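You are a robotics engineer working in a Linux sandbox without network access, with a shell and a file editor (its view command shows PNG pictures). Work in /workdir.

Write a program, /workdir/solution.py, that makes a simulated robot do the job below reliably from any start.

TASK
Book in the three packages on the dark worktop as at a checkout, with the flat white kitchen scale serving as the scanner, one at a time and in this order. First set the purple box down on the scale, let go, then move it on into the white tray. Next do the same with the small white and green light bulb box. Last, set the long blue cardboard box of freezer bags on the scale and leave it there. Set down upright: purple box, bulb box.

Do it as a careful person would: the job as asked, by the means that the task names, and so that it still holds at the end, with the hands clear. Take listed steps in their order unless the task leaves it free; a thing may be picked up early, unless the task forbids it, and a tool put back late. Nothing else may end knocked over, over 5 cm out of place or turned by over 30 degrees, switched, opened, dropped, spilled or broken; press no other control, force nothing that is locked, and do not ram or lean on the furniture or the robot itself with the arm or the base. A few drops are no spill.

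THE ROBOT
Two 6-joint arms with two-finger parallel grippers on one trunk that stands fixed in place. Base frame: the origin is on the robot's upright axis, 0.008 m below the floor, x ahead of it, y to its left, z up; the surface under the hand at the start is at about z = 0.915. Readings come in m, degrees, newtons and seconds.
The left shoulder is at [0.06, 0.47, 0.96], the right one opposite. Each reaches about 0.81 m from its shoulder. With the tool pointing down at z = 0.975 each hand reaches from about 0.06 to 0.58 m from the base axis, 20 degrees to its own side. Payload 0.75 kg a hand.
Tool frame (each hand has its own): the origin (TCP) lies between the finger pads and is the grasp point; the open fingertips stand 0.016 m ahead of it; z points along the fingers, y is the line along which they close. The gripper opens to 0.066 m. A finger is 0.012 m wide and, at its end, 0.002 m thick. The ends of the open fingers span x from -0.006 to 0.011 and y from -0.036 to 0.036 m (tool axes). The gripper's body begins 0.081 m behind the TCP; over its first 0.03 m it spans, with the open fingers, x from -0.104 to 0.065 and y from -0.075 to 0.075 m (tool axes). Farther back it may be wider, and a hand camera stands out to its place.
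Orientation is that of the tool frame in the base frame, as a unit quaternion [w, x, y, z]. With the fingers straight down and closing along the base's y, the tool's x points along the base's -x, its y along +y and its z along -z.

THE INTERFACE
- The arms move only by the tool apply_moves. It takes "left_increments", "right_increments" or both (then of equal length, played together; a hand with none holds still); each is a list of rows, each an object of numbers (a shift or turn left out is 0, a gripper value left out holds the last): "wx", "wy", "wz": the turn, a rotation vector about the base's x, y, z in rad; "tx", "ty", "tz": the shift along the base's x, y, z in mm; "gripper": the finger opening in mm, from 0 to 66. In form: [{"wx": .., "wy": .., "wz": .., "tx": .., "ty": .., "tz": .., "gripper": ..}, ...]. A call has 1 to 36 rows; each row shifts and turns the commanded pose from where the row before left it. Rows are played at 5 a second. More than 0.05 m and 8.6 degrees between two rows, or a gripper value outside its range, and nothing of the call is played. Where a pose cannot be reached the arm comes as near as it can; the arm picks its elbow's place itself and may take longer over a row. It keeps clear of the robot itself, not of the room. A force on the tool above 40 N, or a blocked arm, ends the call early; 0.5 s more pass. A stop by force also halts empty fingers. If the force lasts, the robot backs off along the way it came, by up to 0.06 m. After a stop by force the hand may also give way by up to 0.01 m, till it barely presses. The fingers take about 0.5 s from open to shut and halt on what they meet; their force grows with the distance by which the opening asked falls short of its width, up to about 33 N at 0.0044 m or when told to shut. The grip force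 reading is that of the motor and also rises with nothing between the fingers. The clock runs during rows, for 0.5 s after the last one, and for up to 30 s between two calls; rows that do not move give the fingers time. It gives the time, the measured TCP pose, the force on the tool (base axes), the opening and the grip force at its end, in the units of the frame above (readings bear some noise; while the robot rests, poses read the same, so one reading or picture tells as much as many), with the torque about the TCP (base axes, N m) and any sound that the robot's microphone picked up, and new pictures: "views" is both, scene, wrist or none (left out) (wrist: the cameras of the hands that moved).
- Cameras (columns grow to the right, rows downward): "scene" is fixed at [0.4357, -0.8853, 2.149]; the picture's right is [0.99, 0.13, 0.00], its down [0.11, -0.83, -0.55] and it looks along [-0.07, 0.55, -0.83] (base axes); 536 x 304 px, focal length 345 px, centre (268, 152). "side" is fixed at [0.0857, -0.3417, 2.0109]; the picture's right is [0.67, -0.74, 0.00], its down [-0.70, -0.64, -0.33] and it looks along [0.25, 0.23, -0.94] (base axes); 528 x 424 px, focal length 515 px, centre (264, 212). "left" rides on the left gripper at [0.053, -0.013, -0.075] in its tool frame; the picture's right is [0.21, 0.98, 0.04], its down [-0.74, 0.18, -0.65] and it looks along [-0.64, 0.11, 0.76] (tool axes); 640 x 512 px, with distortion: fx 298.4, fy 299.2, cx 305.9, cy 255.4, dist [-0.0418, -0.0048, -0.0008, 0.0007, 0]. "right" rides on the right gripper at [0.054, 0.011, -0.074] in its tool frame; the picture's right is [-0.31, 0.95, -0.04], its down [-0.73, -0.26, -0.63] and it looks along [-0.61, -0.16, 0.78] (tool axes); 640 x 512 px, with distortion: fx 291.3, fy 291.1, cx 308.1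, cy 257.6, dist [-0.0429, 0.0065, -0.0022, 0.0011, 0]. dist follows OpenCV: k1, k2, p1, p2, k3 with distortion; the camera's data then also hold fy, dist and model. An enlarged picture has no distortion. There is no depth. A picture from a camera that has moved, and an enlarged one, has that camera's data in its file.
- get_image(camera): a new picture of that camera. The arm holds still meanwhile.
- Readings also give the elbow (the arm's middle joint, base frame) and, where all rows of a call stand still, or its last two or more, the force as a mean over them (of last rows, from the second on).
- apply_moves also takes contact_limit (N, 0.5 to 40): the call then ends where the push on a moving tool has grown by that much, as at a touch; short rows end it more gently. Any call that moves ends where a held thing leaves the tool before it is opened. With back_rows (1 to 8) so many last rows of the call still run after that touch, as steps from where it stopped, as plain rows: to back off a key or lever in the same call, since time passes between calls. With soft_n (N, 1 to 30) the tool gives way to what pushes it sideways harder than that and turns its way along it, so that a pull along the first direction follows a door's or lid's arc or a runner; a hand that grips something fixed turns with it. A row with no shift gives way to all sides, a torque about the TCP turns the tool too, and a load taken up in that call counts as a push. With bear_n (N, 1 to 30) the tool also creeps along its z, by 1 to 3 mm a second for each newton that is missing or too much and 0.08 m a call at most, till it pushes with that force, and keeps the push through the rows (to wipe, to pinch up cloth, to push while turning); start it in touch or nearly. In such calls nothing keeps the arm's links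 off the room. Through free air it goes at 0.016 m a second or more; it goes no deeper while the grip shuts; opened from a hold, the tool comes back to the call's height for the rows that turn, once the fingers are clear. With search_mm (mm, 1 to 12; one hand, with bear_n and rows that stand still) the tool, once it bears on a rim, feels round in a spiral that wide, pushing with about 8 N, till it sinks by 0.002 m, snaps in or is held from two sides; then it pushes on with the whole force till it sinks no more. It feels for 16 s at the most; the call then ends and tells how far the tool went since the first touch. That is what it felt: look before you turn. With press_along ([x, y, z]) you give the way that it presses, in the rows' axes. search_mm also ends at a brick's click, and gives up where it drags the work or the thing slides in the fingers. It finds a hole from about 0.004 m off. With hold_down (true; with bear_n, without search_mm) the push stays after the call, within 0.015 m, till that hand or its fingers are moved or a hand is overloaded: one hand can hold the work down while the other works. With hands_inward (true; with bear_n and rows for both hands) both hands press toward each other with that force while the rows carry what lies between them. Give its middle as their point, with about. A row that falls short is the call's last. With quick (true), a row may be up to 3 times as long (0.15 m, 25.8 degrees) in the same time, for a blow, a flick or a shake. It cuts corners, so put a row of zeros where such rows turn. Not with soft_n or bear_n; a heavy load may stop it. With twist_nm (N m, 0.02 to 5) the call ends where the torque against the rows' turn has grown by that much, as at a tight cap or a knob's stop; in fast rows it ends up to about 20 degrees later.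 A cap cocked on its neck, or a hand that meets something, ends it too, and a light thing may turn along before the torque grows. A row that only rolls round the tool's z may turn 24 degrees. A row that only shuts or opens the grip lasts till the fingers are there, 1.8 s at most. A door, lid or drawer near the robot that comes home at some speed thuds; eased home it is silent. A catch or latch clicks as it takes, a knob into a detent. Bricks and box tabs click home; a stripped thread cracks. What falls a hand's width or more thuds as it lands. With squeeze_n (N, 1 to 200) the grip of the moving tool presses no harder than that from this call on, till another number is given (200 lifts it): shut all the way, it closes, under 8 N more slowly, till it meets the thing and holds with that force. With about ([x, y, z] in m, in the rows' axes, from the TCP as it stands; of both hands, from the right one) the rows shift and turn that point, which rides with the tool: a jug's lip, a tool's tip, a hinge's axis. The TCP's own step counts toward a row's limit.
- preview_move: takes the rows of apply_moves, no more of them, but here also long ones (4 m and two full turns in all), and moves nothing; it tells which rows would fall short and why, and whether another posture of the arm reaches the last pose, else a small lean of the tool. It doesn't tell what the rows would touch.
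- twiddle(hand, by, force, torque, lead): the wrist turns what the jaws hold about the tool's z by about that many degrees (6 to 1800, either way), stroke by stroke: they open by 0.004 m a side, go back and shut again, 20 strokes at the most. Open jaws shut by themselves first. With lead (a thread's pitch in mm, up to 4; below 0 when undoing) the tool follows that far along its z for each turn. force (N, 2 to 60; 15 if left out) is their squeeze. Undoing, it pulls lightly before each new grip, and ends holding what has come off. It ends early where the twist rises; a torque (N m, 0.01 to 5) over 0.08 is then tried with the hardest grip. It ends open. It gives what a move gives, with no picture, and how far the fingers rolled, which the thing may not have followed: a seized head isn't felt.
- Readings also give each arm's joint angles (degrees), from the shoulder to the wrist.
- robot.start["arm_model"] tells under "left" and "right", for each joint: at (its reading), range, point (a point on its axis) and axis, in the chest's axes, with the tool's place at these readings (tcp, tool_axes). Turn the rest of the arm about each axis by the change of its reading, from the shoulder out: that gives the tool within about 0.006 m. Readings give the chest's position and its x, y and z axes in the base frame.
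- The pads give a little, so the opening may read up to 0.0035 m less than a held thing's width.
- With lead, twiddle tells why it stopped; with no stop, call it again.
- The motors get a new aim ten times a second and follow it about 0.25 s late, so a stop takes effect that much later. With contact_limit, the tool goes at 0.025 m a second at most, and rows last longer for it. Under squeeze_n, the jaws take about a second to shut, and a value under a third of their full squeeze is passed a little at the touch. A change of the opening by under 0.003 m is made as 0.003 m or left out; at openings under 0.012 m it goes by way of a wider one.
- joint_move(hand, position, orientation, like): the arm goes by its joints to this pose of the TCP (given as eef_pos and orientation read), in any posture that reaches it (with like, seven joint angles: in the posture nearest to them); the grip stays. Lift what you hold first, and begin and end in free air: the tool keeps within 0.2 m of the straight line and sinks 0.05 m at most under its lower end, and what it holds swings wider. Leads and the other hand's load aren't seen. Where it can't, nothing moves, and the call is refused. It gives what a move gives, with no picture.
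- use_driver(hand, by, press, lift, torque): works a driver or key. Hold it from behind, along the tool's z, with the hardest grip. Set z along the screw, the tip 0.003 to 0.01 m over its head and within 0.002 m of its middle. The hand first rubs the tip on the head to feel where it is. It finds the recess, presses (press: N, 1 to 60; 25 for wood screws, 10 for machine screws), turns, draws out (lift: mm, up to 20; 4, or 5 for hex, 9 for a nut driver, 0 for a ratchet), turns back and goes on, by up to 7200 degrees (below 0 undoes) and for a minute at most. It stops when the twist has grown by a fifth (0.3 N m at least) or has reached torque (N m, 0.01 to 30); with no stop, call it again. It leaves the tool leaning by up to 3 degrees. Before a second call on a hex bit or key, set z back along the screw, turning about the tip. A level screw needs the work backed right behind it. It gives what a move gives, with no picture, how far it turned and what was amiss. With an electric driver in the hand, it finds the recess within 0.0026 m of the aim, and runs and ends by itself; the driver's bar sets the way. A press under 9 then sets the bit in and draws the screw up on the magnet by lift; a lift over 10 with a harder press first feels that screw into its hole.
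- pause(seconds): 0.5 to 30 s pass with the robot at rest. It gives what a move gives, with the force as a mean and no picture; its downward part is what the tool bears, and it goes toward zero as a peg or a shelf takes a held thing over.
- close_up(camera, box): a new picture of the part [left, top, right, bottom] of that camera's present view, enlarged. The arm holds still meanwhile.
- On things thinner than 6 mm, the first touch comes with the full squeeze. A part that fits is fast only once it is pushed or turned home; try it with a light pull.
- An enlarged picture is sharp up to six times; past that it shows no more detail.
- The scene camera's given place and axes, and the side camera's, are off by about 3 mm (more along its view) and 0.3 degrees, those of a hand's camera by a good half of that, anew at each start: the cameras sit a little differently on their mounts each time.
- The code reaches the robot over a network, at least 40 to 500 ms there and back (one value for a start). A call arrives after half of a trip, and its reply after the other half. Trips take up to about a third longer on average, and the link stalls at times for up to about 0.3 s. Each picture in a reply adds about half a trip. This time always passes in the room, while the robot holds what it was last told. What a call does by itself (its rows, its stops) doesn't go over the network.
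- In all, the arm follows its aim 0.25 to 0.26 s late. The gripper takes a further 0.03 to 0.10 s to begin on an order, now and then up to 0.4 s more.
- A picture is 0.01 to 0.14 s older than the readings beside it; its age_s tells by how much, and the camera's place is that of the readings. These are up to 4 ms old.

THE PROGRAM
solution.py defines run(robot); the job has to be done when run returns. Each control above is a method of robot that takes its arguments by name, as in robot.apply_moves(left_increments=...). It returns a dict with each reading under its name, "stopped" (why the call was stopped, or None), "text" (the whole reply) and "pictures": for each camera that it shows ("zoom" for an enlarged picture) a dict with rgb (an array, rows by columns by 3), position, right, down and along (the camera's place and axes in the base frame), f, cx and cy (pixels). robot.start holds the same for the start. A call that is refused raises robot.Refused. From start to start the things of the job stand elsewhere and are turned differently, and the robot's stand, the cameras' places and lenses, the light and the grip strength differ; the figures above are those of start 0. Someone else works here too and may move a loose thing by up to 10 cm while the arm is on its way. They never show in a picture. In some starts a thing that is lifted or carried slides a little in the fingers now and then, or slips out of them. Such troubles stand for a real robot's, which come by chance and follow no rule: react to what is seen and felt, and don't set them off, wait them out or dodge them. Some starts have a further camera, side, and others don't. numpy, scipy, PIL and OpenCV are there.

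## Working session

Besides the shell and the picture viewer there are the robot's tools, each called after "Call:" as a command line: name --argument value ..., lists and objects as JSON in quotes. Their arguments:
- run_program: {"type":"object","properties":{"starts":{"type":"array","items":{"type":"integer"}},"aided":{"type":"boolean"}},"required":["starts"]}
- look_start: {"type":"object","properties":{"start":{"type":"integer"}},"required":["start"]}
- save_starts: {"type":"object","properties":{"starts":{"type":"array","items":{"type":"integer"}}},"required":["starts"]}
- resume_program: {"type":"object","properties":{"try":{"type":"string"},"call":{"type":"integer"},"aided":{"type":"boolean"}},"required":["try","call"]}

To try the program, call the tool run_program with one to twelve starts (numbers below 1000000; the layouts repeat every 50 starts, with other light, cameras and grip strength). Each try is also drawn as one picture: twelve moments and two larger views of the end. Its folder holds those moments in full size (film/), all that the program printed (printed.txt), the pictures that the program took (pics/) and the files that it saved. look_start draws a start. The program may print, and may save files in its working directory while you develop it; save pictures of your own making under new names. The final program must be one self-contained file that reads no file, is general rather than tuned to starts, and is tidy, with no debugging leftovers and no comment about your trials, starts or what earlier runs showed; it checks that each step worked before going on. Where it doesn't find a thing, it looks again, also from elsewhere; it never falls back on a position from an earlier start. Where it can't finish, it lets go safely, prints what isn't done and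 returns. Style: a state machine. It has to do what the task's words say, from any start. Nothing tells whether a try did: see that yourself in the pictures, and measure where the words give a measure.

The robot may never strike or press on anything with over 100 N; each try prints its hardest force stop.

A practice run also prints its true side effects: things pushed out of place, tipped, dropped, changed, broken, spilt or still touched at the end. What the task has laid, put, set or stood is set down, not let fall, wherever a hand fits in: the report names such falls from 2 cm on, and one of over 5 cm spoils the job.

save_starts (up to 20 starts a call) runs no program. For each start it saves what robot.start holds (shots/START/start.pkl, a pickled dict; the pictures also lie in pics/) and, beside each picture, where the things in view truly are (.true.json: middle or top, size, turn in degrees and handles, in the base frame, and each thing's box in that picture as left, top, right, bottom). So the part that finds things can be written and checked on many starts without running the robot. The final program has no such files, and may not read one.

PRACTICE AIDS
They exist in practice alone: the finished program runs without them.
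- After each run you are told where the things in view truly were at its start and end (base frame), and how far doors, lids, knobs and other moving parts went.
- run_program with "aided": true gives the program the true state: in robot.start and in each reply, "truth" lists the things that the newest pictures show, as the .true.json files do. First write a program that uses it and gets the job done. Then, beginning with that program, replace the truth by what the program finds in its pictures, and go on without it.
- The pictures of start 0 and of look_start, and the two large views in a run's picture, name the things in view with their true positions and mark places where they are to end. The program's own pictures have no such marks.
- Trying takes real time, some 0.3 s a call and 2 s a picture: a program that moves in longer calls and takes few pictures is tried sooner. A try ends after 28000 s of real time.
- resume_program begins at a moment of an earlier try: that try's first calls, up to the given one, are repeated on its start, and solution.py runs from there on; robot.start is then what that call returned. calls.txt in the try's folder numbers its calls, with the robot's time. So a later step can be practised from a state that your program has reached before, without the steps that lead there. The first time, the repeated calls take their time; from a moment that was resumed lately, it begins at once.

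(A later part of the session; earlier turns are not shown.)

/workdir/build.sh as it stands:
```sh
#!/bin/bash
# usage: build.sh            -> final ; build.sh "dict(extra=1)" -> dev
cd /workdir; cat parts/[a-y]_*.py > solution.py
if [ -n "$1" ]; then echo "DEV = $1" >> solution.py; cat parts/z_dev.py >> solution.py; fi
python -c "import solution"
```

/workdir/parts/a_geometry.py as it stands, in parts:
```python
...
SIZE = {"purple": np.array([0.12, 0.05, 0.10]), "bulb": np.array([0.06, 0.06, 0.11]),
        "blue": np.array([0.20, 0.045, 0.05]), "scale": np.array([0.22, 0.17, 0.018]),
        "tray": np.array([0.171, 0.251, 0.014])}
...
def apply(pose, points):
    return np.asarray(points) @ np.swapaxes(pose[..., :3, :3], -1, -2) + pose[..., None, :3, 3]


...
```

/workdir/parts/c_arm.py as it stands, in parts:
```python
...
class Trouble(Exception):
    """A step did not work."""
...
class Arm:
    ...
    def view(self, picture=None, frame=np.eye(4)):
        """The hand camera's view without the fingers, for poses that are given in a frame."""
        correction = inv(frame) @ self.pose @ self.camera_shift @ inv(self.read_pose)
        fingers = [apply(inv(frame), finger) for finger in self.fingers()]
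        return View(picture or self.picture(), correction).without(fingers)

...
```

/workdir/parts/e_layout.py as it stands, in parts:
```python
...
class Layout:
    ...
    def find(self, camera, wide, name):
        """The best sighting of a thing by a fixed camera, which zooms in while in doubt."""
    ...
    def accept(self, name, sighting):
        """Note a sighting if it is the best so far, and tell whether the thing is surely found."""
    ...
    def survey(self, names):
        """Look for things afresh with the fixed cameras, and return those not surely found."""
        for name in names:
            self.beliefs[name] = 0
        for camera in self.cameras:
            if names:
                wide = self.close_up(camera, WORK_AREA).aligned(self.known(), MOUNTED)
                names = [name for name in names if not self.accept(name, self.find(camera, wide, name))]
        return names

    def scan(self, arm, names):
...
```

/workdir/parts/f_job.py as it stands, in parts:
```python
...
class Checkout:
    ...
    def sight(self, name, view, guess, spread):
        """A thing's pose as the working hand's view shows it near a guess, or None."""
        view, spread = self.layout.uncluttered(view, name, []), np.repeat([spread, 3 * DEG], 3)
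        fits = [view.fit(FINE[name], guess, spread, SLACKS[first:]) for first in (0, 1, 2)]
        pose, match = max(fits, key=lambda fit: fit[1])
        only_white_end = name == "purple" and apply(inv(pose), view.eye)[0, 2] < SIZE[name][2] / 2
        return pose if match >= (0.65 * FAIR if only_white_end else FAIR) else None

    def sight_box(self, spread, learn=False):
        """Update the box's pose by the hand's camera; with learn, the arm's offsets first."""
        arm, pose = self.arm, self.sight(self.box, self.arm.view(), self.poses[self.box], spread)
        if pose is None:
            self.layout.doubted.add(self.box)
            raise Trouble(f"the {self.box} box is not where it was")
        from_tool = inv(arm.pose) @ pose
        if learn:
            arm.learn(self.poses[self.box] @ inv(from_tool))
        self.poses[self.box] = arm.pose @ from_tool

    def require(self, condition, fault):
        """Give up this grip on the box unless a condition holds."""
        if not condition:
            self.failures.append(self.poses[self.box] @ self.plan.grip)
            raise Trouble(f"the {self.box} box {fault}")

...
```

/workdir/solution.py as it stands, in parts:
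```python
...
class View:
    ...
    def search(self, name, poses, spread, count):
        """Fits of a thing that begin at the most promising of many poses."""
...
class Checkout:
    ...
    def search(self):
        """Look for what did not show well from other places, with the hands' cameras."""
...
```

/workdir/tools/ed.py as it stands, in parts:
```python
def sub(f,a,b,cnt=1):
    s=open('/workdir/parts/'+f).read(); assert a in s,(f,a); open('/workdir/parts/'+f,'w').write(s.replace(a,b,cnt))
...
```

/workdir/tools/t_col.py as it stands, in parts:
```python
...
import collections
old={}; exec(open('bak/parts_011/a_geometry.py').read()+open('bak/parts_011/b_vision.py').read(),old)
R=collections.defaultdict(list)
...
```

```bash
cd /workdir && python - <<'E'
exec(open('tools/ed.py').read())
A,B,C,D,L,F='a_geometry.py','b_vision.py','c_arm.py','d_plan.py','e_layout.py','f_job.py'
sub(F,'''        only_white_end = name == "purple" and apply(inv(pose), view.eye)[0, 2] < SIZE[name][2] / 2
''','''        over_lid = apply(inv(pose), view.eye)[0, 2] - SIZE[name][2] / 2
        only_white_end = name == "purple" and over_lid < 0.02  # then no colour adds to the match
''')
sub(F,'''            self.layout.doubted.add(self.box)
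            raise Trouble(f"the {self.box} box is not where it was")
''','''            self.layout.doubted.add(self.box)
        self.require(pose is not None, "is not where it was")
''')
sub(L,'''                names = [name for name in names if not self.accept(name, self.find(camera, wide, name))]
''','''                names = [name for name in names
                         if not self.accept(name, self.find(camera, wide, name))]
''')
E
python tools/an.py runs/021_start115 survey,search,release,recover 'bulb,blue' | grep -v ' cmd ' | cut -c1-110 | tail -75
```

```text
   225 close_up scene ([0.519, 0.062, 0.973], -134.0, 0)
      accept bulb 0.61 [-2.1  2.5  8.0  0.0  0.0  0.1]
recover bulb tray left
survey bulb tray left
   234 close_up side ([0.586, 0.071, 0.973], -134.0, 0)
      accept scale 0.76 [-2.5  2.7  8.0  0.0  0.0  0.5]
      accept tray 0.87 [-1.8  2.9  8.0  0.0  0.0 -0.3]
      accept purple 0.59 [-2.0  1.6  8.0  0.0  0.0  0.4]
      accept blue 0.67 [-1.7  3.1  8.0  0.0  0.0 -0.6]
   235 close_up side ([0.586, 0.071, 0.973], -134.0, 0)
   236 close_up side ([0.586, 0.071, 0.973], -134.0, 0)
   237 close_up side ([0.586, 0.071, 0.973], -134.0, 0)
   238 close_up side ([0.586, 0.071, 0.973], -134.0, 0)
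      accept bulb 0.37 [-2.0  2.6  8.0  0.0  0.0 -0.2]
   239 close_up scene ([0.586, 0.071, 0.973], -134.0, 0)
   240 close_up scene ([0.586, 0.071, 0.973], -134.0, 0)
   241 close_up scene ([0.586, 0.071, 0.973], -134.0, 0)
   242 close_up scene ([0.586, 0.071, 0.973], -134.0, 0)
   243 close_up scene ([0.586, 0.071, 0.973], -134.0, 0)
      accept bulb 0.52 [-1.6  2.2  8.0  0.0  0.0 -0.4]
search bulb tray left
   245 get_image right ([0.586, 0.071, 0.973], -134.0, 0)
      accept bulb 0.20 [ 0.4  1.5  8.6 -0.5 -0.4 -3.1]
   248 get_image left ([0.586, 0.071, 0.973], -134.0, 0)
      accept bulb 0.29 [ 2.6  2.8  6.7 -1.1 -1.2  0.7]
   251 get_image right ([0.586, 0.071, 0.973], -134.0, 0)
      accept bulb 0.69 [ 4.1  5.0  6.7  0.4 -1.0 -0.1]
release bulb tray left
   292 get_image left ([0.491, 0.284, 0.961], -63.0, 0)
      fit bulb 0.82 [ 3.9 12.0  8.5  0.7 -1.7  2.4]
      fit bulb 0.82 [ 3.8 12.0  8.5  0.8 -1.6  2.4]
      fit bulb 0.82 [ 3.8 12.0  8.5  0.8 -1.6  2.4]
survey bulb tray left
   294 close_up side ([0.491, 0.284, 0.961], -63.0, 0)
      accept scale 0.80 [-2.6  2.7  8.0  0.0  0.0  0.5]
      accept tray 0.86 [-1.5  2.9  8.0  0.0  0.0 -0.3]
      accept purple 0.58 [-1.8  1.4  8.0  0.0  0.0  0.4]
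      accept blue 0.67 [-1.7  3.1  8.0  0.0  0.0 -0.6]
   295 close_up side ([0.491, 0.284, 0.961], -63.0, 0)
   296 close_up side ([0.491, 0.284, 0.961], -63.0, 0)
      accept bulb 0.47 [-2.2  2.8  8.0  0.0 -0.0  0.2]
   297 close_up scene ([0.491, 0.284, 0.961], -63.0, 0)
   298 close_up scene ([0.491, 0.284, 0.961], -63.0, 0)
   299 close_up scene ([0.491, 0.284, 0.961], -63.0, 0)
   300 close_up scene ([0.491, 0.284, 0.961], -63.0, 0)
      accept bulb 0.43 [-2.0  1.9  8.0 -0.0 -0.0  0.4]
search bulb tray left
   302 get_image right ([0.491, 0.284, 0.961], -63.0, 0)
      accept bulb 0.15 [ 125.6 -423.4    2.6    0.6    9.9  -14.8]
   305 get_image left ([0.491, 0.284, 0.961], -63.0, 0)
      accept bulb 0.62 [ 5.4 -1.3  5.2 -3.2 -0.9 -8.8]
release blue scale right
   345 get_image right ([0.531, 0.086, 0.943], -124.0, 0)
      fit blue 0.59 [-0.1  4.6  7.3  0.4  0.3  0.1]
      fit blue 0.59 [-0.1  4.6  7.3  0.4  0.3  0.1]
      fit blue 0.59 [-0.1  4.6  7.3  0.3  0.2  0.1]
survey blue scale right
   348 close_up side ([0.531, 0.086, 0.943], -124.0, 0)
      accept scale 0.75 [-2.6  2.7  8.0  0.0  0.0  0.5]
      accept tray 0.87 [-1.5  2.9  8.0  0.0  0.0 -0.3]
      accept purple 0.58 [-1.8  1.4  8.0  0.0  0.0  0.4]
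      accept blue 0.71 [-1.8  1.6  8.0  0.0  0.0  0.2]
   349 close_up side ([0.531, 0.086, 0.943], -124.0, 0)
   350 close_up side ([0.531, 0.086, 0.943], -124.0, 0)
      accept bulb 0.47 [-2.1  2.8  8.0 -0.0 -0.0  0.2]
   351 close_up scene ([0.531, 0.086, 0.943], -124.0, 0)
   352 close_up scene ([0.531, 0.086, 0.943], -124.0, 0)
   353 close_up scene ([0.531, 0.086, 0.943], -124.0, 0)
   354 close_up scene ([0.531, 0.086, 0.943], -124.0, 0)
      accept bulb 0.43 [-1.8  1.7  8.0 -0.0  0.0  0.4]
search blue scale right
   356 get_image right ([0.531, 0.086, 0.943], -124.0, 0)
      accept bulb 0.17 [ 116.5 -418.2   -0.6    1.7   12.5  -15.9]
   359 get_image left ([0.531, 0.086, 0.943], -124.0, 0)
      accept bulb 0.61 [ 4.0 -1.2  6.5 -3.2 -2.1 -8.6]
```

```bash
cd /workdir && ./build.sh && tail -5 solution.py && wc -l solution.py && python - <<'E'
import glob,re
s=[(int(m[1]),int(m[2])) for d in glob.glob('/workdir/runs/*') if (m:=re.search(r'(\d+)_start(\d+)',d))]
done={b%50 for a,b in s if a>=10}
print(sorted(set(range(40))-done)); print(sorted({b for a,b in s}))
E
df -h /workdir | tail -1; du -sh runs
```

```text
        print(f"Not done: {left} ({self.complaint})")


def run(robot):
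    Checkout(robot).run()
1346 solution.py
[1, 10, 14, 18, 20, 24, 26, 32, 33, 38]
[0, 1, 2, 3, 4, 5, 6, 7, 8, 10, 14, 15, 17, 20, 21, 22, 30, 31, 35, 37, 39, 52, 56, 57, 63, 65, 67, 69, 71, 72, 75, 77, 78, 79, 84, 86, 100, 104, 109, 111, 112, 115, 116, 123]
/dev/vda        252G  7.6G   74G  10% /
5.8G	runs
```

Call:
run_program --starts '[151,160,164,168,170,174]'

```text
start 151: the program ran to its end; ended at 300 s after 223 calls; force stops 0; side effects: none; picture: runs/022_start151/film.png
truly, at the start (base frame, m): household box middle [0.349, -0.198, 0.954], turned -5.0 degrees; kitchen scale pan top [0.421, -0.008, 0.922], turned -96.0 degrees; fruit tray top [0.387, 0.229, 0.91], turned -89.0 degrees; bulb box middle [0.315, -0.31, 0.959], turned -20.0 degrees; household box middle [0.371, -0.447, 0.929], turned 23.0 degrees; kitchen scale tare button middle [0.312, -0.051, 0.923], slid to -0.0 (shut 0.0, open 0.002); kitchen scale middle [0.403, -0.006, 0.913], turned -96.0 degrees; mini oven function dial middle [0.53, -0.065, 1.121], turned to 0.0 degrees (shut 0.0, open 140.0); mini oven timer dial middle [0.53, -0.065, 1.025], turned to 0.0 degrees (shut 0.0, open 240.0); fruit tray middle [0.387, 0.229, 0.911], turned -89.0 degrees; mini oven temperature dial middle [0.53, -0.065, 1.216], turned to 0.0 degrees (shut 0.0, open 240.0); mini oven door middle [0.555, 0.213, 1.116], turned to 0.0 degrees (shut 0.0, open 86.0); blender plug middle [0.58, -0.257, 0.928], turned -4.0 degrees; blender speed dial middle [0.644, -0.279, 1.004], turned to 0.0 degrees (shut 0.0, open 120.0); drill bit case middle [0.693, -0.15, 1.035], turned -92.0 degrees; drill bit case lid middle [0.692, -0.128, 1.035], turned to 0.0 degrees (shut 0.0,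 open 100.0)
truly, at the end (base frame, m): household box middle [0.384, 0.276, 0.96], turned -180.0 degrees; kitchen scale pan top [0.421, -0.008, 0.922], turned -96.0 degrees; fruit tray top [0.388, 0.229, 0.91], turned -90.0 degrees; bulb box middle [0.39, 0.177, 0.965], turned 100.0 degrees; household box middle [0.414, -0.014, 0.947], turned 65.0 degrees; fruit tray middle [0.388, 0.229, 0.911], turned -90.0 degrees; kitchen scale tare button middle [0.312, -0.051, 0.923], slid to -0.0 (shut 0.0, open 0.002)
truly, parts that move: kitchen scale tare button slides from 0 (shut) to 2 (open) mm: -0 at the start, -0 to -0 on the way, -0 at the end; mini oven function dial turns from 0 (shut) to 140 (open) degrees: 0 at the start, 0 to 0 on the way, 0 at the end; mini oven timer dial turns from 0 (shut) to 240 (open) degrees: 0 at the start, 0 to 0 on the way, 0 at the end; mini oven temperature dial turns from 0 (shut) to 240 (open) degrees: 0 at the start, 0 to 0 on the way, 0 at the end; mini oven door turns from 0 (shut) to 86 (open) degrees: 0 at the start, 0 to 0 on the way, 0 at the end; blender speed dial turns from 0 (shut) to 120 (open) degrees: 0 at the start, 0 to 0 on the way, 0 at the end; drill bit case lid turns from 0 (shut) to 100 (open) degrees: 0 at the start, 0 to 0 on the way, 0 at the end; worktop drawer slides from 0 (shut) to 400 (open) mm: 0 at the start, 0 to 0 on the way, 0 at the end
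done: purple box, scale
done: purple box, tray
done: bulb box, scale
done: bulb box, tray
done: blue box, scale

start 160: the program ran to its end; ended at 361 s after 243 calls; force stops 0; side effects: none; picture: runs/022_start160/film.png
truly, at the start (base frame, m): household box middle [0.426, -0.177, 0.95], turned -46.0 degrees; kitchen scale pan top [0.445, 0.007, 0.918], turned -94.0 degrees; fruit tray top [0.382, 0.256, 0.906], turned -79.0 degrees; bulb box middle [0.401, -0.277, 0.955], turned 11.0 degrees; household box middle [0.461, -0.391, 0.925], turned -152.0 degrees; kitchen scale tare button middle [0.337, -0.04, 0.919], slid to -0.0 (shut 0.0, open 0.002); kitchen scale middle [0.427, 0.009, 0.909], turned -94.0 degrees; fruit tray middle [0.382, 0.256, 0.907], turned -79.0 degrees; mini oven function dial middle [0.56, -0.029, 1.117], turned to 0.0 degrees (shut 0.0, open 140.0); mini oven timer dial middle [0.56, -0.029, 1.021], turned to 0.0 degrees (shut 0.0, open 240.0); mini oven temperature dial middle [0.56, -0.029, 1.212], turned to 0.0 degrees (shut 0.0, open 240.0); mini oven door middle [0.556, 0.25, 1.112], turned to 0.0 degrees (shut 0.0, open 86.0); blender plug middle [0.593, -0.255, 0.924], turned 12.0 degrees; blender speed dial middle [0.696, -0.23, 1.0], turned to 0.0 degrees (shut 0.0, open 120.0); worktop drawer middle [0.511, 0.12, 0.754], slid to 0.0 (shut 0.0, open 0.4); drill bit case middle [0.729, -0.104, 1.031], turned -90.0 degrees
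truly, at the end (base frame, m): household box middle [0.37, 0.301, 0.956], turned -170.0 degrees; kitchen scale pan top [0.445, 0.007, 0.918], turned -94.0 degrees; fruit tray top [0.384, 0.256, 0.906], turned -79.0 degrees; bulb box middle [0.391, 0.204, 0.961], turned 30.0 degrees; household box middle [0.444, 0.005, 0.943], turned -114.0 degrees; fruit tray middle [0.384, 0.256, 0.907], turned -79.0 degrees; kitchen scale tare button middle [0.337, -0.04, 0.919], slid to -0.0 (shut 0.0, open 0.002); washing machine power button middle [0.246, 0.582, 0.832], slid to -0.0 (shut 0.0, open 0.003)
truly, parts that move: kitchen scale tare button slides from 0 (shut) to 2 (open) mm: -0 at the start, -0 to -0 on the way, -0 at the end; mini oven function dial turns from 0 (shut) to 140 (open) degrees: 0 at the start, 0 to 0 on the way, 0 at the end; mini oven timer dial turns from 0 (shut) to 240 (open) degrees: 0 at the start, 0 to 0 on the way, 0 at the end; mini oven temperature dial turns from 0 (shut) to 240 (open) degrees: 0 at the start, 0 to 0 on the way, 0 at the end; mini oven door turns from 0 (shut) to 86 (open) degrees: 0 at the start, 0 to 0 on the way, 0 at the end; blender speed dial turns from 0 (shut) to 120 (open) degrees: 0 at the start, 0 to 0 on the way, 0 at the end; worktop drawer slides from 0 (shut) to 400 (open) mm: 0 at the start, 0 to 0 on the way, 0 at the end; washing machine power button slides from 0 (shut) to 3 (open) mm: -0 at the start, -0 to -0 on the way, -0 at the end
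done: purple box, scale
done: purple box, tray
done: bulb box, scale
done: bulb box, tray
approach: the blue box is not where it was
done: blue box, scale

start 164: the program ran to its end; ended at 320 s after 249 calls; force stops 0; side effects: none; picture: runs/022_start164/film.png
truly, at the start (base frame, m): household box middle [0.39, -0.195, 0.953], turned 5.0 degrees; kitchen scale pan top [0.453, -0.036, 0.921], turned -102.0 degrees; fruit tray top [0.423, 0.232, 0.909], turned -96.0 degrees; bulb box middle [0.38, -0.285, 0.958], turned 117.0 degrees; household box middle [0.404, -0.446, 0.928], turned -173.0 degrees; kitchen scale tare button middle [0.34, -0.069, 0.922], slid to -0.0 (shut 0.0, open 0.002); kitchen scale middle [0.435, -0.033, 0.912], turned -102.0 degrees; mini oven function dial middle [0.561, -0.086, 1.12], turned to 0.0 degrees (shut 0.0, open 140.0); fruit tray middle [0.423, 0.232, 0.91], turned -96.0 degrees; mini oven timer dial middle [0.561, -0.086, 1.024], turned to 0.0 degrees (shut 0.0, open 240.0); mini oven temperature dial middle [0.561, -0.086, 1.215], turned to 0.0 degrees (shut 0.0, open 240.0); mini oven door middle [0.592, 0.191, 1.115], turned to 0.0 degrees (shut 0.0, open 86.0); blender plug middle [0.562, -0.296, 0.927], turned 10.0 degrees; blender speed dial middle [0.671, -0.303, 1.003], turned to 0.0 degrees (shut 0.0, open 120.0); worktop drawer middle [0.531, 0.068, 0.757], slid to 0.0 (shut 0.0, open 0.4)
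truly, at the end (base frame, m): household box middle [0.424, 0.281, 0.959], turned 174.0 degrees; kitchen scale pan top [0.453, -0.036, 0.921], turned -102.0 degrees; fruit tray top [0.424, 0.232, 0.909], turned -96.0 degrees; bulb box middle [0.419, 0.182, 0.964], turned 104.0 degrees; household box middle [0.449, -0.046, 0.946], turned -122.0 degrees; kitchen scale tare button middle [0.34, -0.069, 0.922], slid to -0.0 (shut 0.0, open 0.002); fruit tray middle [0.424, 0.232, 0.91], turned -96.0 degrees
truly, parts that move: kitchen scale tare button slides from 0 (shut) to 2 (open) mm: -0 at the start, -0 to -0 on the way, -0 at the end; mini oven function dial turns from 0 (shut) to 140 (open) degrees: 0 at the start, 0 to 0 on the way, 0 at the end; mini oven timer dial turns from 0 (shut) to 240 (open) degrees: 0 at the start, 0 to 0 on the way, 0 at the end; mini oven temperature dial turns from 0 (shut) to 240 (open) degrees: 0 at the start, 0 to 0 on the way, 0 at the end; mini oven door turns from 0 (shut) to 86 (open) degrees: 0 at the start, 0 to 0 on the way, 0 at the end; blender speed dial turns from 0 (shut) to 120 (open) degrees: 0 at the start, 0 to 0 on the way, 0 at the end; worktop drawer slides from 0 (shut) to 400 (open) mm: 0 at the start, 0 to 0 on the way, 0 at the end; drill bit case lid turns from 0 (shut) to 100 (open) degrees: 0 at the start, 0 to 0 on the way, 0 at the end
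done: purple box, scale
done: purple box, tray
done: bulb box, scale
done: bulb box, tray
carry: stopped in row 6 (right hand): the held thing left the tool; the commanded pose is now the measured one
the blue box slid in the fingers
done: blue box, scale

start 168: the program ran to its end; ended at 386 s after 247 calls; force stops 0; side effects: none; picture: runs/022_start168/film.png
truly, at the start (base frame, m): household box middle [0.452, -0.195, 0.963], turned 47.0 degrees; kitchen scale pan top [0.457, -0.016, 0.931], turned -76.0 degrees; fruit tray top [0.416, 0.227, 0.919], turned -88.0 degrees; bulb box middle [0.495, -0.301, 0.968], turned -121.0 degrees; household box middle [0.417, -0.397, 0.938], turned -170.0 degrees; kitchen scale tare button middle [0.37, -0.095, 0.932], slid to -0.0 (shut 0.0, open 0.002); kitchen scale middle [0.439, -0.021, 0.922], turned -76.0 degrees; mini oven function dial middle [0.564, -0.072, 1.13], turned to 0.0 degrees (shut 0.0, open 140.0); fruit tray middle [0.416, 0.227, 0.92], turned -88.0 degrees; mini oven timer dial middle [0.564, -0.072, 1.034], turned to 0.0 degrees (shut 0.0, open 240.0); mini oven temperature dial middle [0.564, -0.072, 1.225], turned to 0.0 degrees (shut 0.0, open 240.0); mini oven door middle [0.584, 0.207, 1.125], turned to 0.0 degrees (shut 0.0, open 86.0); blender plug middle [0.579, -0.274, 0.937], turned 7.0 degrees; blender speed dial middle [0.681, -0.284, 1.013], turned to 0.0 degrees (shut 0.0, open 120.0); worktop drawer middle [0.527, 0.081, 0.767], slid to 0.0 (shut 0.0, open 0.4); drill bit case middle [0.728, -0.155, 1.044], turned -91.0 degrees
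truly, at the end (base frame, m): household box middle [0.412, 0.278, 0.969], turned -177.0 degrees; kitchen scale pan top [0.457, -0.016, 0.931], turned -76.0 degrees; fruit tray top [0.416, 0.226, 0.919], turned -88.0 degrees; bulb box middle [0.417, 0.175, 0.974], turned 12.0 degrees; household box middle [0.454, -0.019, 0.956], turned -105.0 degrees; kitchen scale tare button middle [0.37, -0.095, 0.932], slid to -0.0 (shut 0.0, open 0.002); fruit tray middle [0.416, 0.226, 0.92], turned -88.0 degrees
truly, parts that move: kitchen scale tare button slides from 0 (shut) to 2 (open) mm: -0 at the start, -0 to -0 on the way, -0 at the end; mini oven function dial turns from 0 (shut) to 140 (open) degrees: 0 at the start, 0 to 0 on the way, 0 at the end; mini oven timer dial turns from 0 (shut) to 240 (open) degrees: 0 at the start, 0 to 0 on the way, 0 at the end; mini oven temperature dial turns from 0 (shut) to 240 (open) degrees: 0 at the start, 0 to 0 on the way, 0 at the end; mini oven door turns from 0 (shut) to 86 (open) degrees: 0 at the start, 0 to 0 on the way, 0 at the end; blender speed dial turns from 0 (shut) to 120 (open) degrees: 0 at the start, 0 to 0 on the way, 0 at the end; worktop drawer slides from 0 (shut) to 400 (open) mm: 0 at the start, 0 to 0 on the way, 0 at the end; drill bit case lid turns from 0 (shut) to 100 (open) degrees: 0 at the start, 0 to 0 on the way, 0 at the end
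the purple box slid in the fingers
the purple box slid in the fingers
done: purple box, scale
done: purple box, tray
done: bulb box, scale
done: bulb box, tray
carry: stopped in row 7 (right hand): the held thing left the tool; the commanded pose is now the measured one
done: blue box, scale

start 170: the program ran to its end; ended at 316 s after 235 calls; force stops 0; side effects: none; picture: runs/022_start170/film.png
truly, at the start (base frame, m): household box middle [0.476, -0.153, 0.961], turned -18.0 degrees; kitchen scale pan top [0.444, -0.009, 0.929], turned -86.0 degrees; fruit tray top [0.395, 0.23, 0.917], turned -90.0 degrees; bulb box middle [0.407, -0.316, 0.966], turned 57.0 degrees; household box middle [0.497, -0.449, 0.936], turned 7.0 degrees; kitchen scale tare button middle [0.344, -0.072, 0.931], slid to -0.0 (shut 0.0, open 0.002); kitchen scale middle [0.426, -0.011, 0.92], turned -86.0 degrees; fruit tray middle [0.395, 0.23, 0.918], turned -90.0 degrees; mini oven function dial middle [0.562, -0.044, 1.128], turned to 0.0 degrees (shut 0.0, open 140.0); mini oven timer dial middle [0.562, -0.044, 1.032], turned to 0.0 degrees (shut 0.0, open 240.0); mini oven temperature dial middle [0.562, -0.044, 1.224], turned to 0.0 degrees (shut 0.0, open 240.0); mini oven door middle [0.555, 0.235, 1.124], turned to 0.0 degrees (shut 0.0, open 86.0); worktop drawer middle [0.511, 0.104, 0.765], slid to 0.0 (shut 0.0, open 0.4)
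truly, at the end (base frame, m): household box middle [0.392, 0.278, 0.967], turned 179.0 degrees; kitchen scale pan top [0.444, -0.009, 0.929], turned -86.0 degrees; fruit tray top [0.395, 0.23, 0.917], turned -90.0 degrees; bulb box middle [0.395, 0.179, 0.972], turned -171.0 degrees; household box middle [0.438, -0.019, 0.954], turned 64.0 degrees; kitchen scale tare button middle [0.344, -0.072, 0.931], slid to -0.0 (shut 0.0, open 0.002); fruit tray middle [0.395, 0.23, 0.918], turned -90.0 degrees; washing machine power button middle [0.241, 0.563, 0.843], slid to -0.0 (shut 0.0, open 0.003)
truly, parts that move: kitchen scale tare button slides from 0 (shut) to 2 (open) mm: -0 at the start, -0 to -0 on the way, -0 at the end; mini oven function dial turns from 0 (shut) to 140 (open) degrees: 0 at the start, 0 to 0 on the way, 0 at the end; mini oven timer dial turns from 0 (shut) to 240 (open) degrees: 0 at the start, 0 to 0 on the way, 0 at the end; mini oven temperature dial turns from 0 (shut) to 240 (open) degrees: 0 at the start, 0 to 0 on the way, 0 at the end; mini oven door turns from 0 (shut) to 86 (open) degrees: 0 at the start, 0 to 0 on the way, 0 at the end; worktop drawer slides from 0 (shut) to 400 (open) mm: 0 at the start, 0 to 0 on the way, 0 at the end; drill bit case lid turns from 0 (shut) to 100 (open) degrees: 0 at the start, 0 to 0 on the way, 0 at the end; blender speed dial turns from 0 (shut) to 120 (open) degrees: 0 at the start, 0 to 0 on the way, 0 at the end
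done: purple box, scale
done: purple box, tray
done: bulb box, scale
done: bulb box, tray
the blue box slid in the fingers
the blue box slid in the fingers
done: blue box, scale

start 174: the program ran to its end; ended at 290 s after 225 calls; force stops 0; side effects: none; picture: runs/022_start174/film.png
truly, at the start (base frame, m): household box middle [0.361, -0.115, 0.95], turned 40.0 degrees; kitchen scale pan top [0.444, 0.053, 0.918], turned -86.0 degrees; fruit tray top [0.404, 0.298, 0.906], turned -91.0 degrees; bulb box middle [0.355, -0.251, 0.955], turned -148.0 degrees; household box middle [0.419, -0.373, 0.925], turned -171.0 degrees; kitchen scale tare button middle [0.344, -0.01, 0.919], slid to -0.0 (shut 0.0, open 0.002); kitchen scale middle [0.426, 0.052, 0.909], turned -86.0 degrees; mini oven function dial middle [0.556, 0.0, 1.117], turned to 0.0 degrees (shut 0.0, open 140.0); mini oven temperature dial middle [0.556, 0.0, 1.212], turned to 0.0 degrees (shut 0.0, open 240.0); mini oven timer dial middle [0.556, 0.0, 1.021], turned to 0.0 degrees (shut 0.0, open 240.0); fruit tray middle [0.404, 0.298, 0.907], turned -91.0 degrees; mini oven door middle [0.576, 0.279, 1.112], turned to 0.0 degrees (shut 0.0, open 86.0); blender plug middle [0.57, -0.228, 0.924], turned 7.0 degrees; blender speed dial middle [0.675, -0.212, 1.0], turned to 0.0 degrees (shut 0.0, open 120.0)
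truly, at the end (base frame, m): household box middle [0.402, 0.346, 0.956], turned 177.0 degrees; kitchen scale pan top [0.444, 0.053, 0.918], turned -86.0 degrees; fruit tray top [0.406, 0.298, 0.906], turned -92.0 degrees; bulb box middle [0.406, 0.249, 0.961], turned -101.0 degrees; household box middle [0.429, 0.034, 0.943], turned -115.0 degrees; fruit tray middle [0.406, 0.298, 0.907], turned -92.0 degrees; kitchen scale tare button middle [0.344, -0.01, 0.919], slid to -0.0 (shut 0.0, open 0.002); kitchen scale middle [0.426, 0.052, 0.909], turned -86.0 degrees
truly, parts that move: kitchen scale tare button slides from 0 (shut) to 2 (open) mm: -0 at the start, -0 to -0 on the way, -0 at the end; mini oven function dial turns from 0 (shut) to 140 (open) degrees: 0 at the start, 0 to 0 on the way, 0 at the end; mini oven temperature dial turns from 0 (shut) to 240 (open) degrees: 0 at the start, 0 to 0 on the way, 0 at the end; mini oven timer dial turns from 0 (shut) to 240 (open) degrees: 0 at the start, 0 to 0 on the way, 0 at the end; mini oven door turns from 0 (shut) to 86 (open) degrees: 0 at the start, 0 to 0 on the way, 0 at the end; blender speed dial turns from 0 (shut) to 120 (open) degrees: 0 at the start, 0 to 0 on the way, 0 at the end; drill bit case lid turns from 0 (shut) to 100 (open) degrees: 0 at the start, 0 to 0 on the way, 0 at the end; blender jug rotor turns from 0 (shut) to 360 (open) degrees: 0 at the start, 0 to 0 on the way, 0 at the end
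done: purple box, scale
done: purple box, tray
done: bulb box, scale
done: bulb box, tray
done: blue box, scale
```

```bash
cd /workdir && for s in 164 168; do n=$(grep -n -i 'left the tool' runs/022_start$s/calls.txt | head -1 | cut -d: -f1); echo $s $n; tail -62 runs/022_start$s/calls.txt | cut -c1-110 | awk '{printf "%s | ", $0} END {print ""}' | cut -c1-2600; done; ls runs/022_start164 runs/022_start164/pics | tail -24
```

```text
164
188 246.5 s apply_moves | 189 247.7 s apply_moves | 190 250.0 s apply_moves | 191 252.2 s apply_moves | 192 252.7 s get_image | 193 255.1 s apply_moves | 194 257.1 s apply_moves | 195 258.2 s apply_moves | 196 259.6 s apply_moves | 197 261.0 s apply_moves | 198 264.2 s apply_moves | 199 264.3 s close_up | 200 266.1 s close_up | 201 266.4 s close_up | 202 266.7 s close_up | 203 267.5 s close_up | 204 271.8 s apply_moves | 205 271.9 s get_image | 206 273.2 s apply_moves | 207 274.4 s apply_moves | 208 274.5 s get_image | 209 275.7 s apply_moves | 210 275.7 s get_image | 211 276.9 s apply_moves | 212 278.1 s apply_moves | 213 279.3 s apply_moves | 214 280.5 s apply_moves | 215 283.1 s apply_moves | 216 285.2 s apply_moves | 217 285.7 s get_image | 218 287.7 s apply_moves | 219 288.1 s get_image | 220 290.3 s apply_moves | 221 290.4 s get_image | 222 292.4 s apply_moves | 223 292.4 s get_image | 224 294.4 s apply_moves | 225 294.5 s get_image | 226 296.5 s apply_moves | 227 296.5 s get_image | 228 298.5 s apply_moves | 229 298.6 s get_image | 230 298.8 s close_up | 231 300.6 s apply_moves | 232 301.5 s apply_moves | 233 302.5 s apply_moves | 234 303.4 s apply_moves | 235 304.4 s apply_moves | 236 305.4 s apply_moves | 237 306.3 s apply_moves | 238 308.1 s apply_moves | 239 309.3 s apply_moves | 240 310.6 s apply_moves | 241 312.2 s apply_moves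 | 242 312.2 s get_image | 243 316.3 s apply_moves | 244 316.3 s close_up | 245 318.1 s close_up | 246 318.5 s close_up | 247 318.8 s close_up | 248 319.1 s close_up | 249 319.9 s close_up | 
168
186 292.5 s get_image | 187 294.0 s apply_moves | 188 295.5 s apply_moves | 189 296.9 s apply_moves | 190 298.5 s apply_moves | 191 301.1 s apply_moves | 192 303.3 s apply_moves | 193 304.0 s get_image | 194 306.5 s apply_moves | 195 306.8 s get_image | 196 309.7 s apply_moves | 197 311.9 s apply_moves | 198 313.3 s apply_moves | 199 314.8 s apply_moves | 200 316.4 s apply_moves | 201 320.2 s apply_moves | 202 320.5 s close_up | 203 322.7 s close_up | 204 323.3 s close_up | 205 324.0 s close_up | 206 325.2 s close_up | 207 330.1 s apply_moves | 208 330.4 s get_image | 209 331.9 s apply_moves | 210 333.2 s apply_moves | 211 333.6 s get_image | 212 335.1 s apply_moves | 213 336.5 s apply_moves | 214 338.1 s apply_moves | 215 339.8 s apply_moves | 216 342.5 s apply_moves | 217 344.8 s apply_moves | 218 346.0 s apply_moves | 219 346.7 s get_image | 220 349.0 s apply_moves | 221 349.3 s get_image | 222 351.6 s apply_moves | 223 351.9 s get_image | 224 354.2 s apply_moves | 225 354.4 s get_image | 226 356.8 s apply_moves | 227 357.1 s get_image | 228 357.7 s close_up | 229 359.8 s apply_moves | 230 360.9 s apply_moves | 231 362.1 s apply_moves | 232 363.3 s apply_moves | 233 364.6 s apply_moves | 234 365.7 s apply_moves | 235 367.8 s apply_moves | 236 369.1 s apply_moves | 237 370.7 s apply_moves | 238 372.5 s apply_moves | 239 374.4 s apply_moves | 240 374.6 s get_image | 241 379.1 s apply_moves | 242 380.7 s apply_moves | 243 381.0 s close_up | 244 383.1 s close_up | 245 383.7 s close_up | 246 384.4 s close_up | 247 385.5 s close_up | 
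257_right.json
257_right.png
259_right.json
259_right.png
261_right.json
261_right.png
263_right.json
263_right.png
264_zoom.json
264_zoom.png
277_right.json
277_right.png
279_zoom.json
279_zoom.png
280_zoom.json
280_zoom.png
281_zoom.json
281_zoom.png
282_zoom.json
282_zoom.png
283_zoom.json
283_zoom.png
284_zoom.json
284_zoom.png
```

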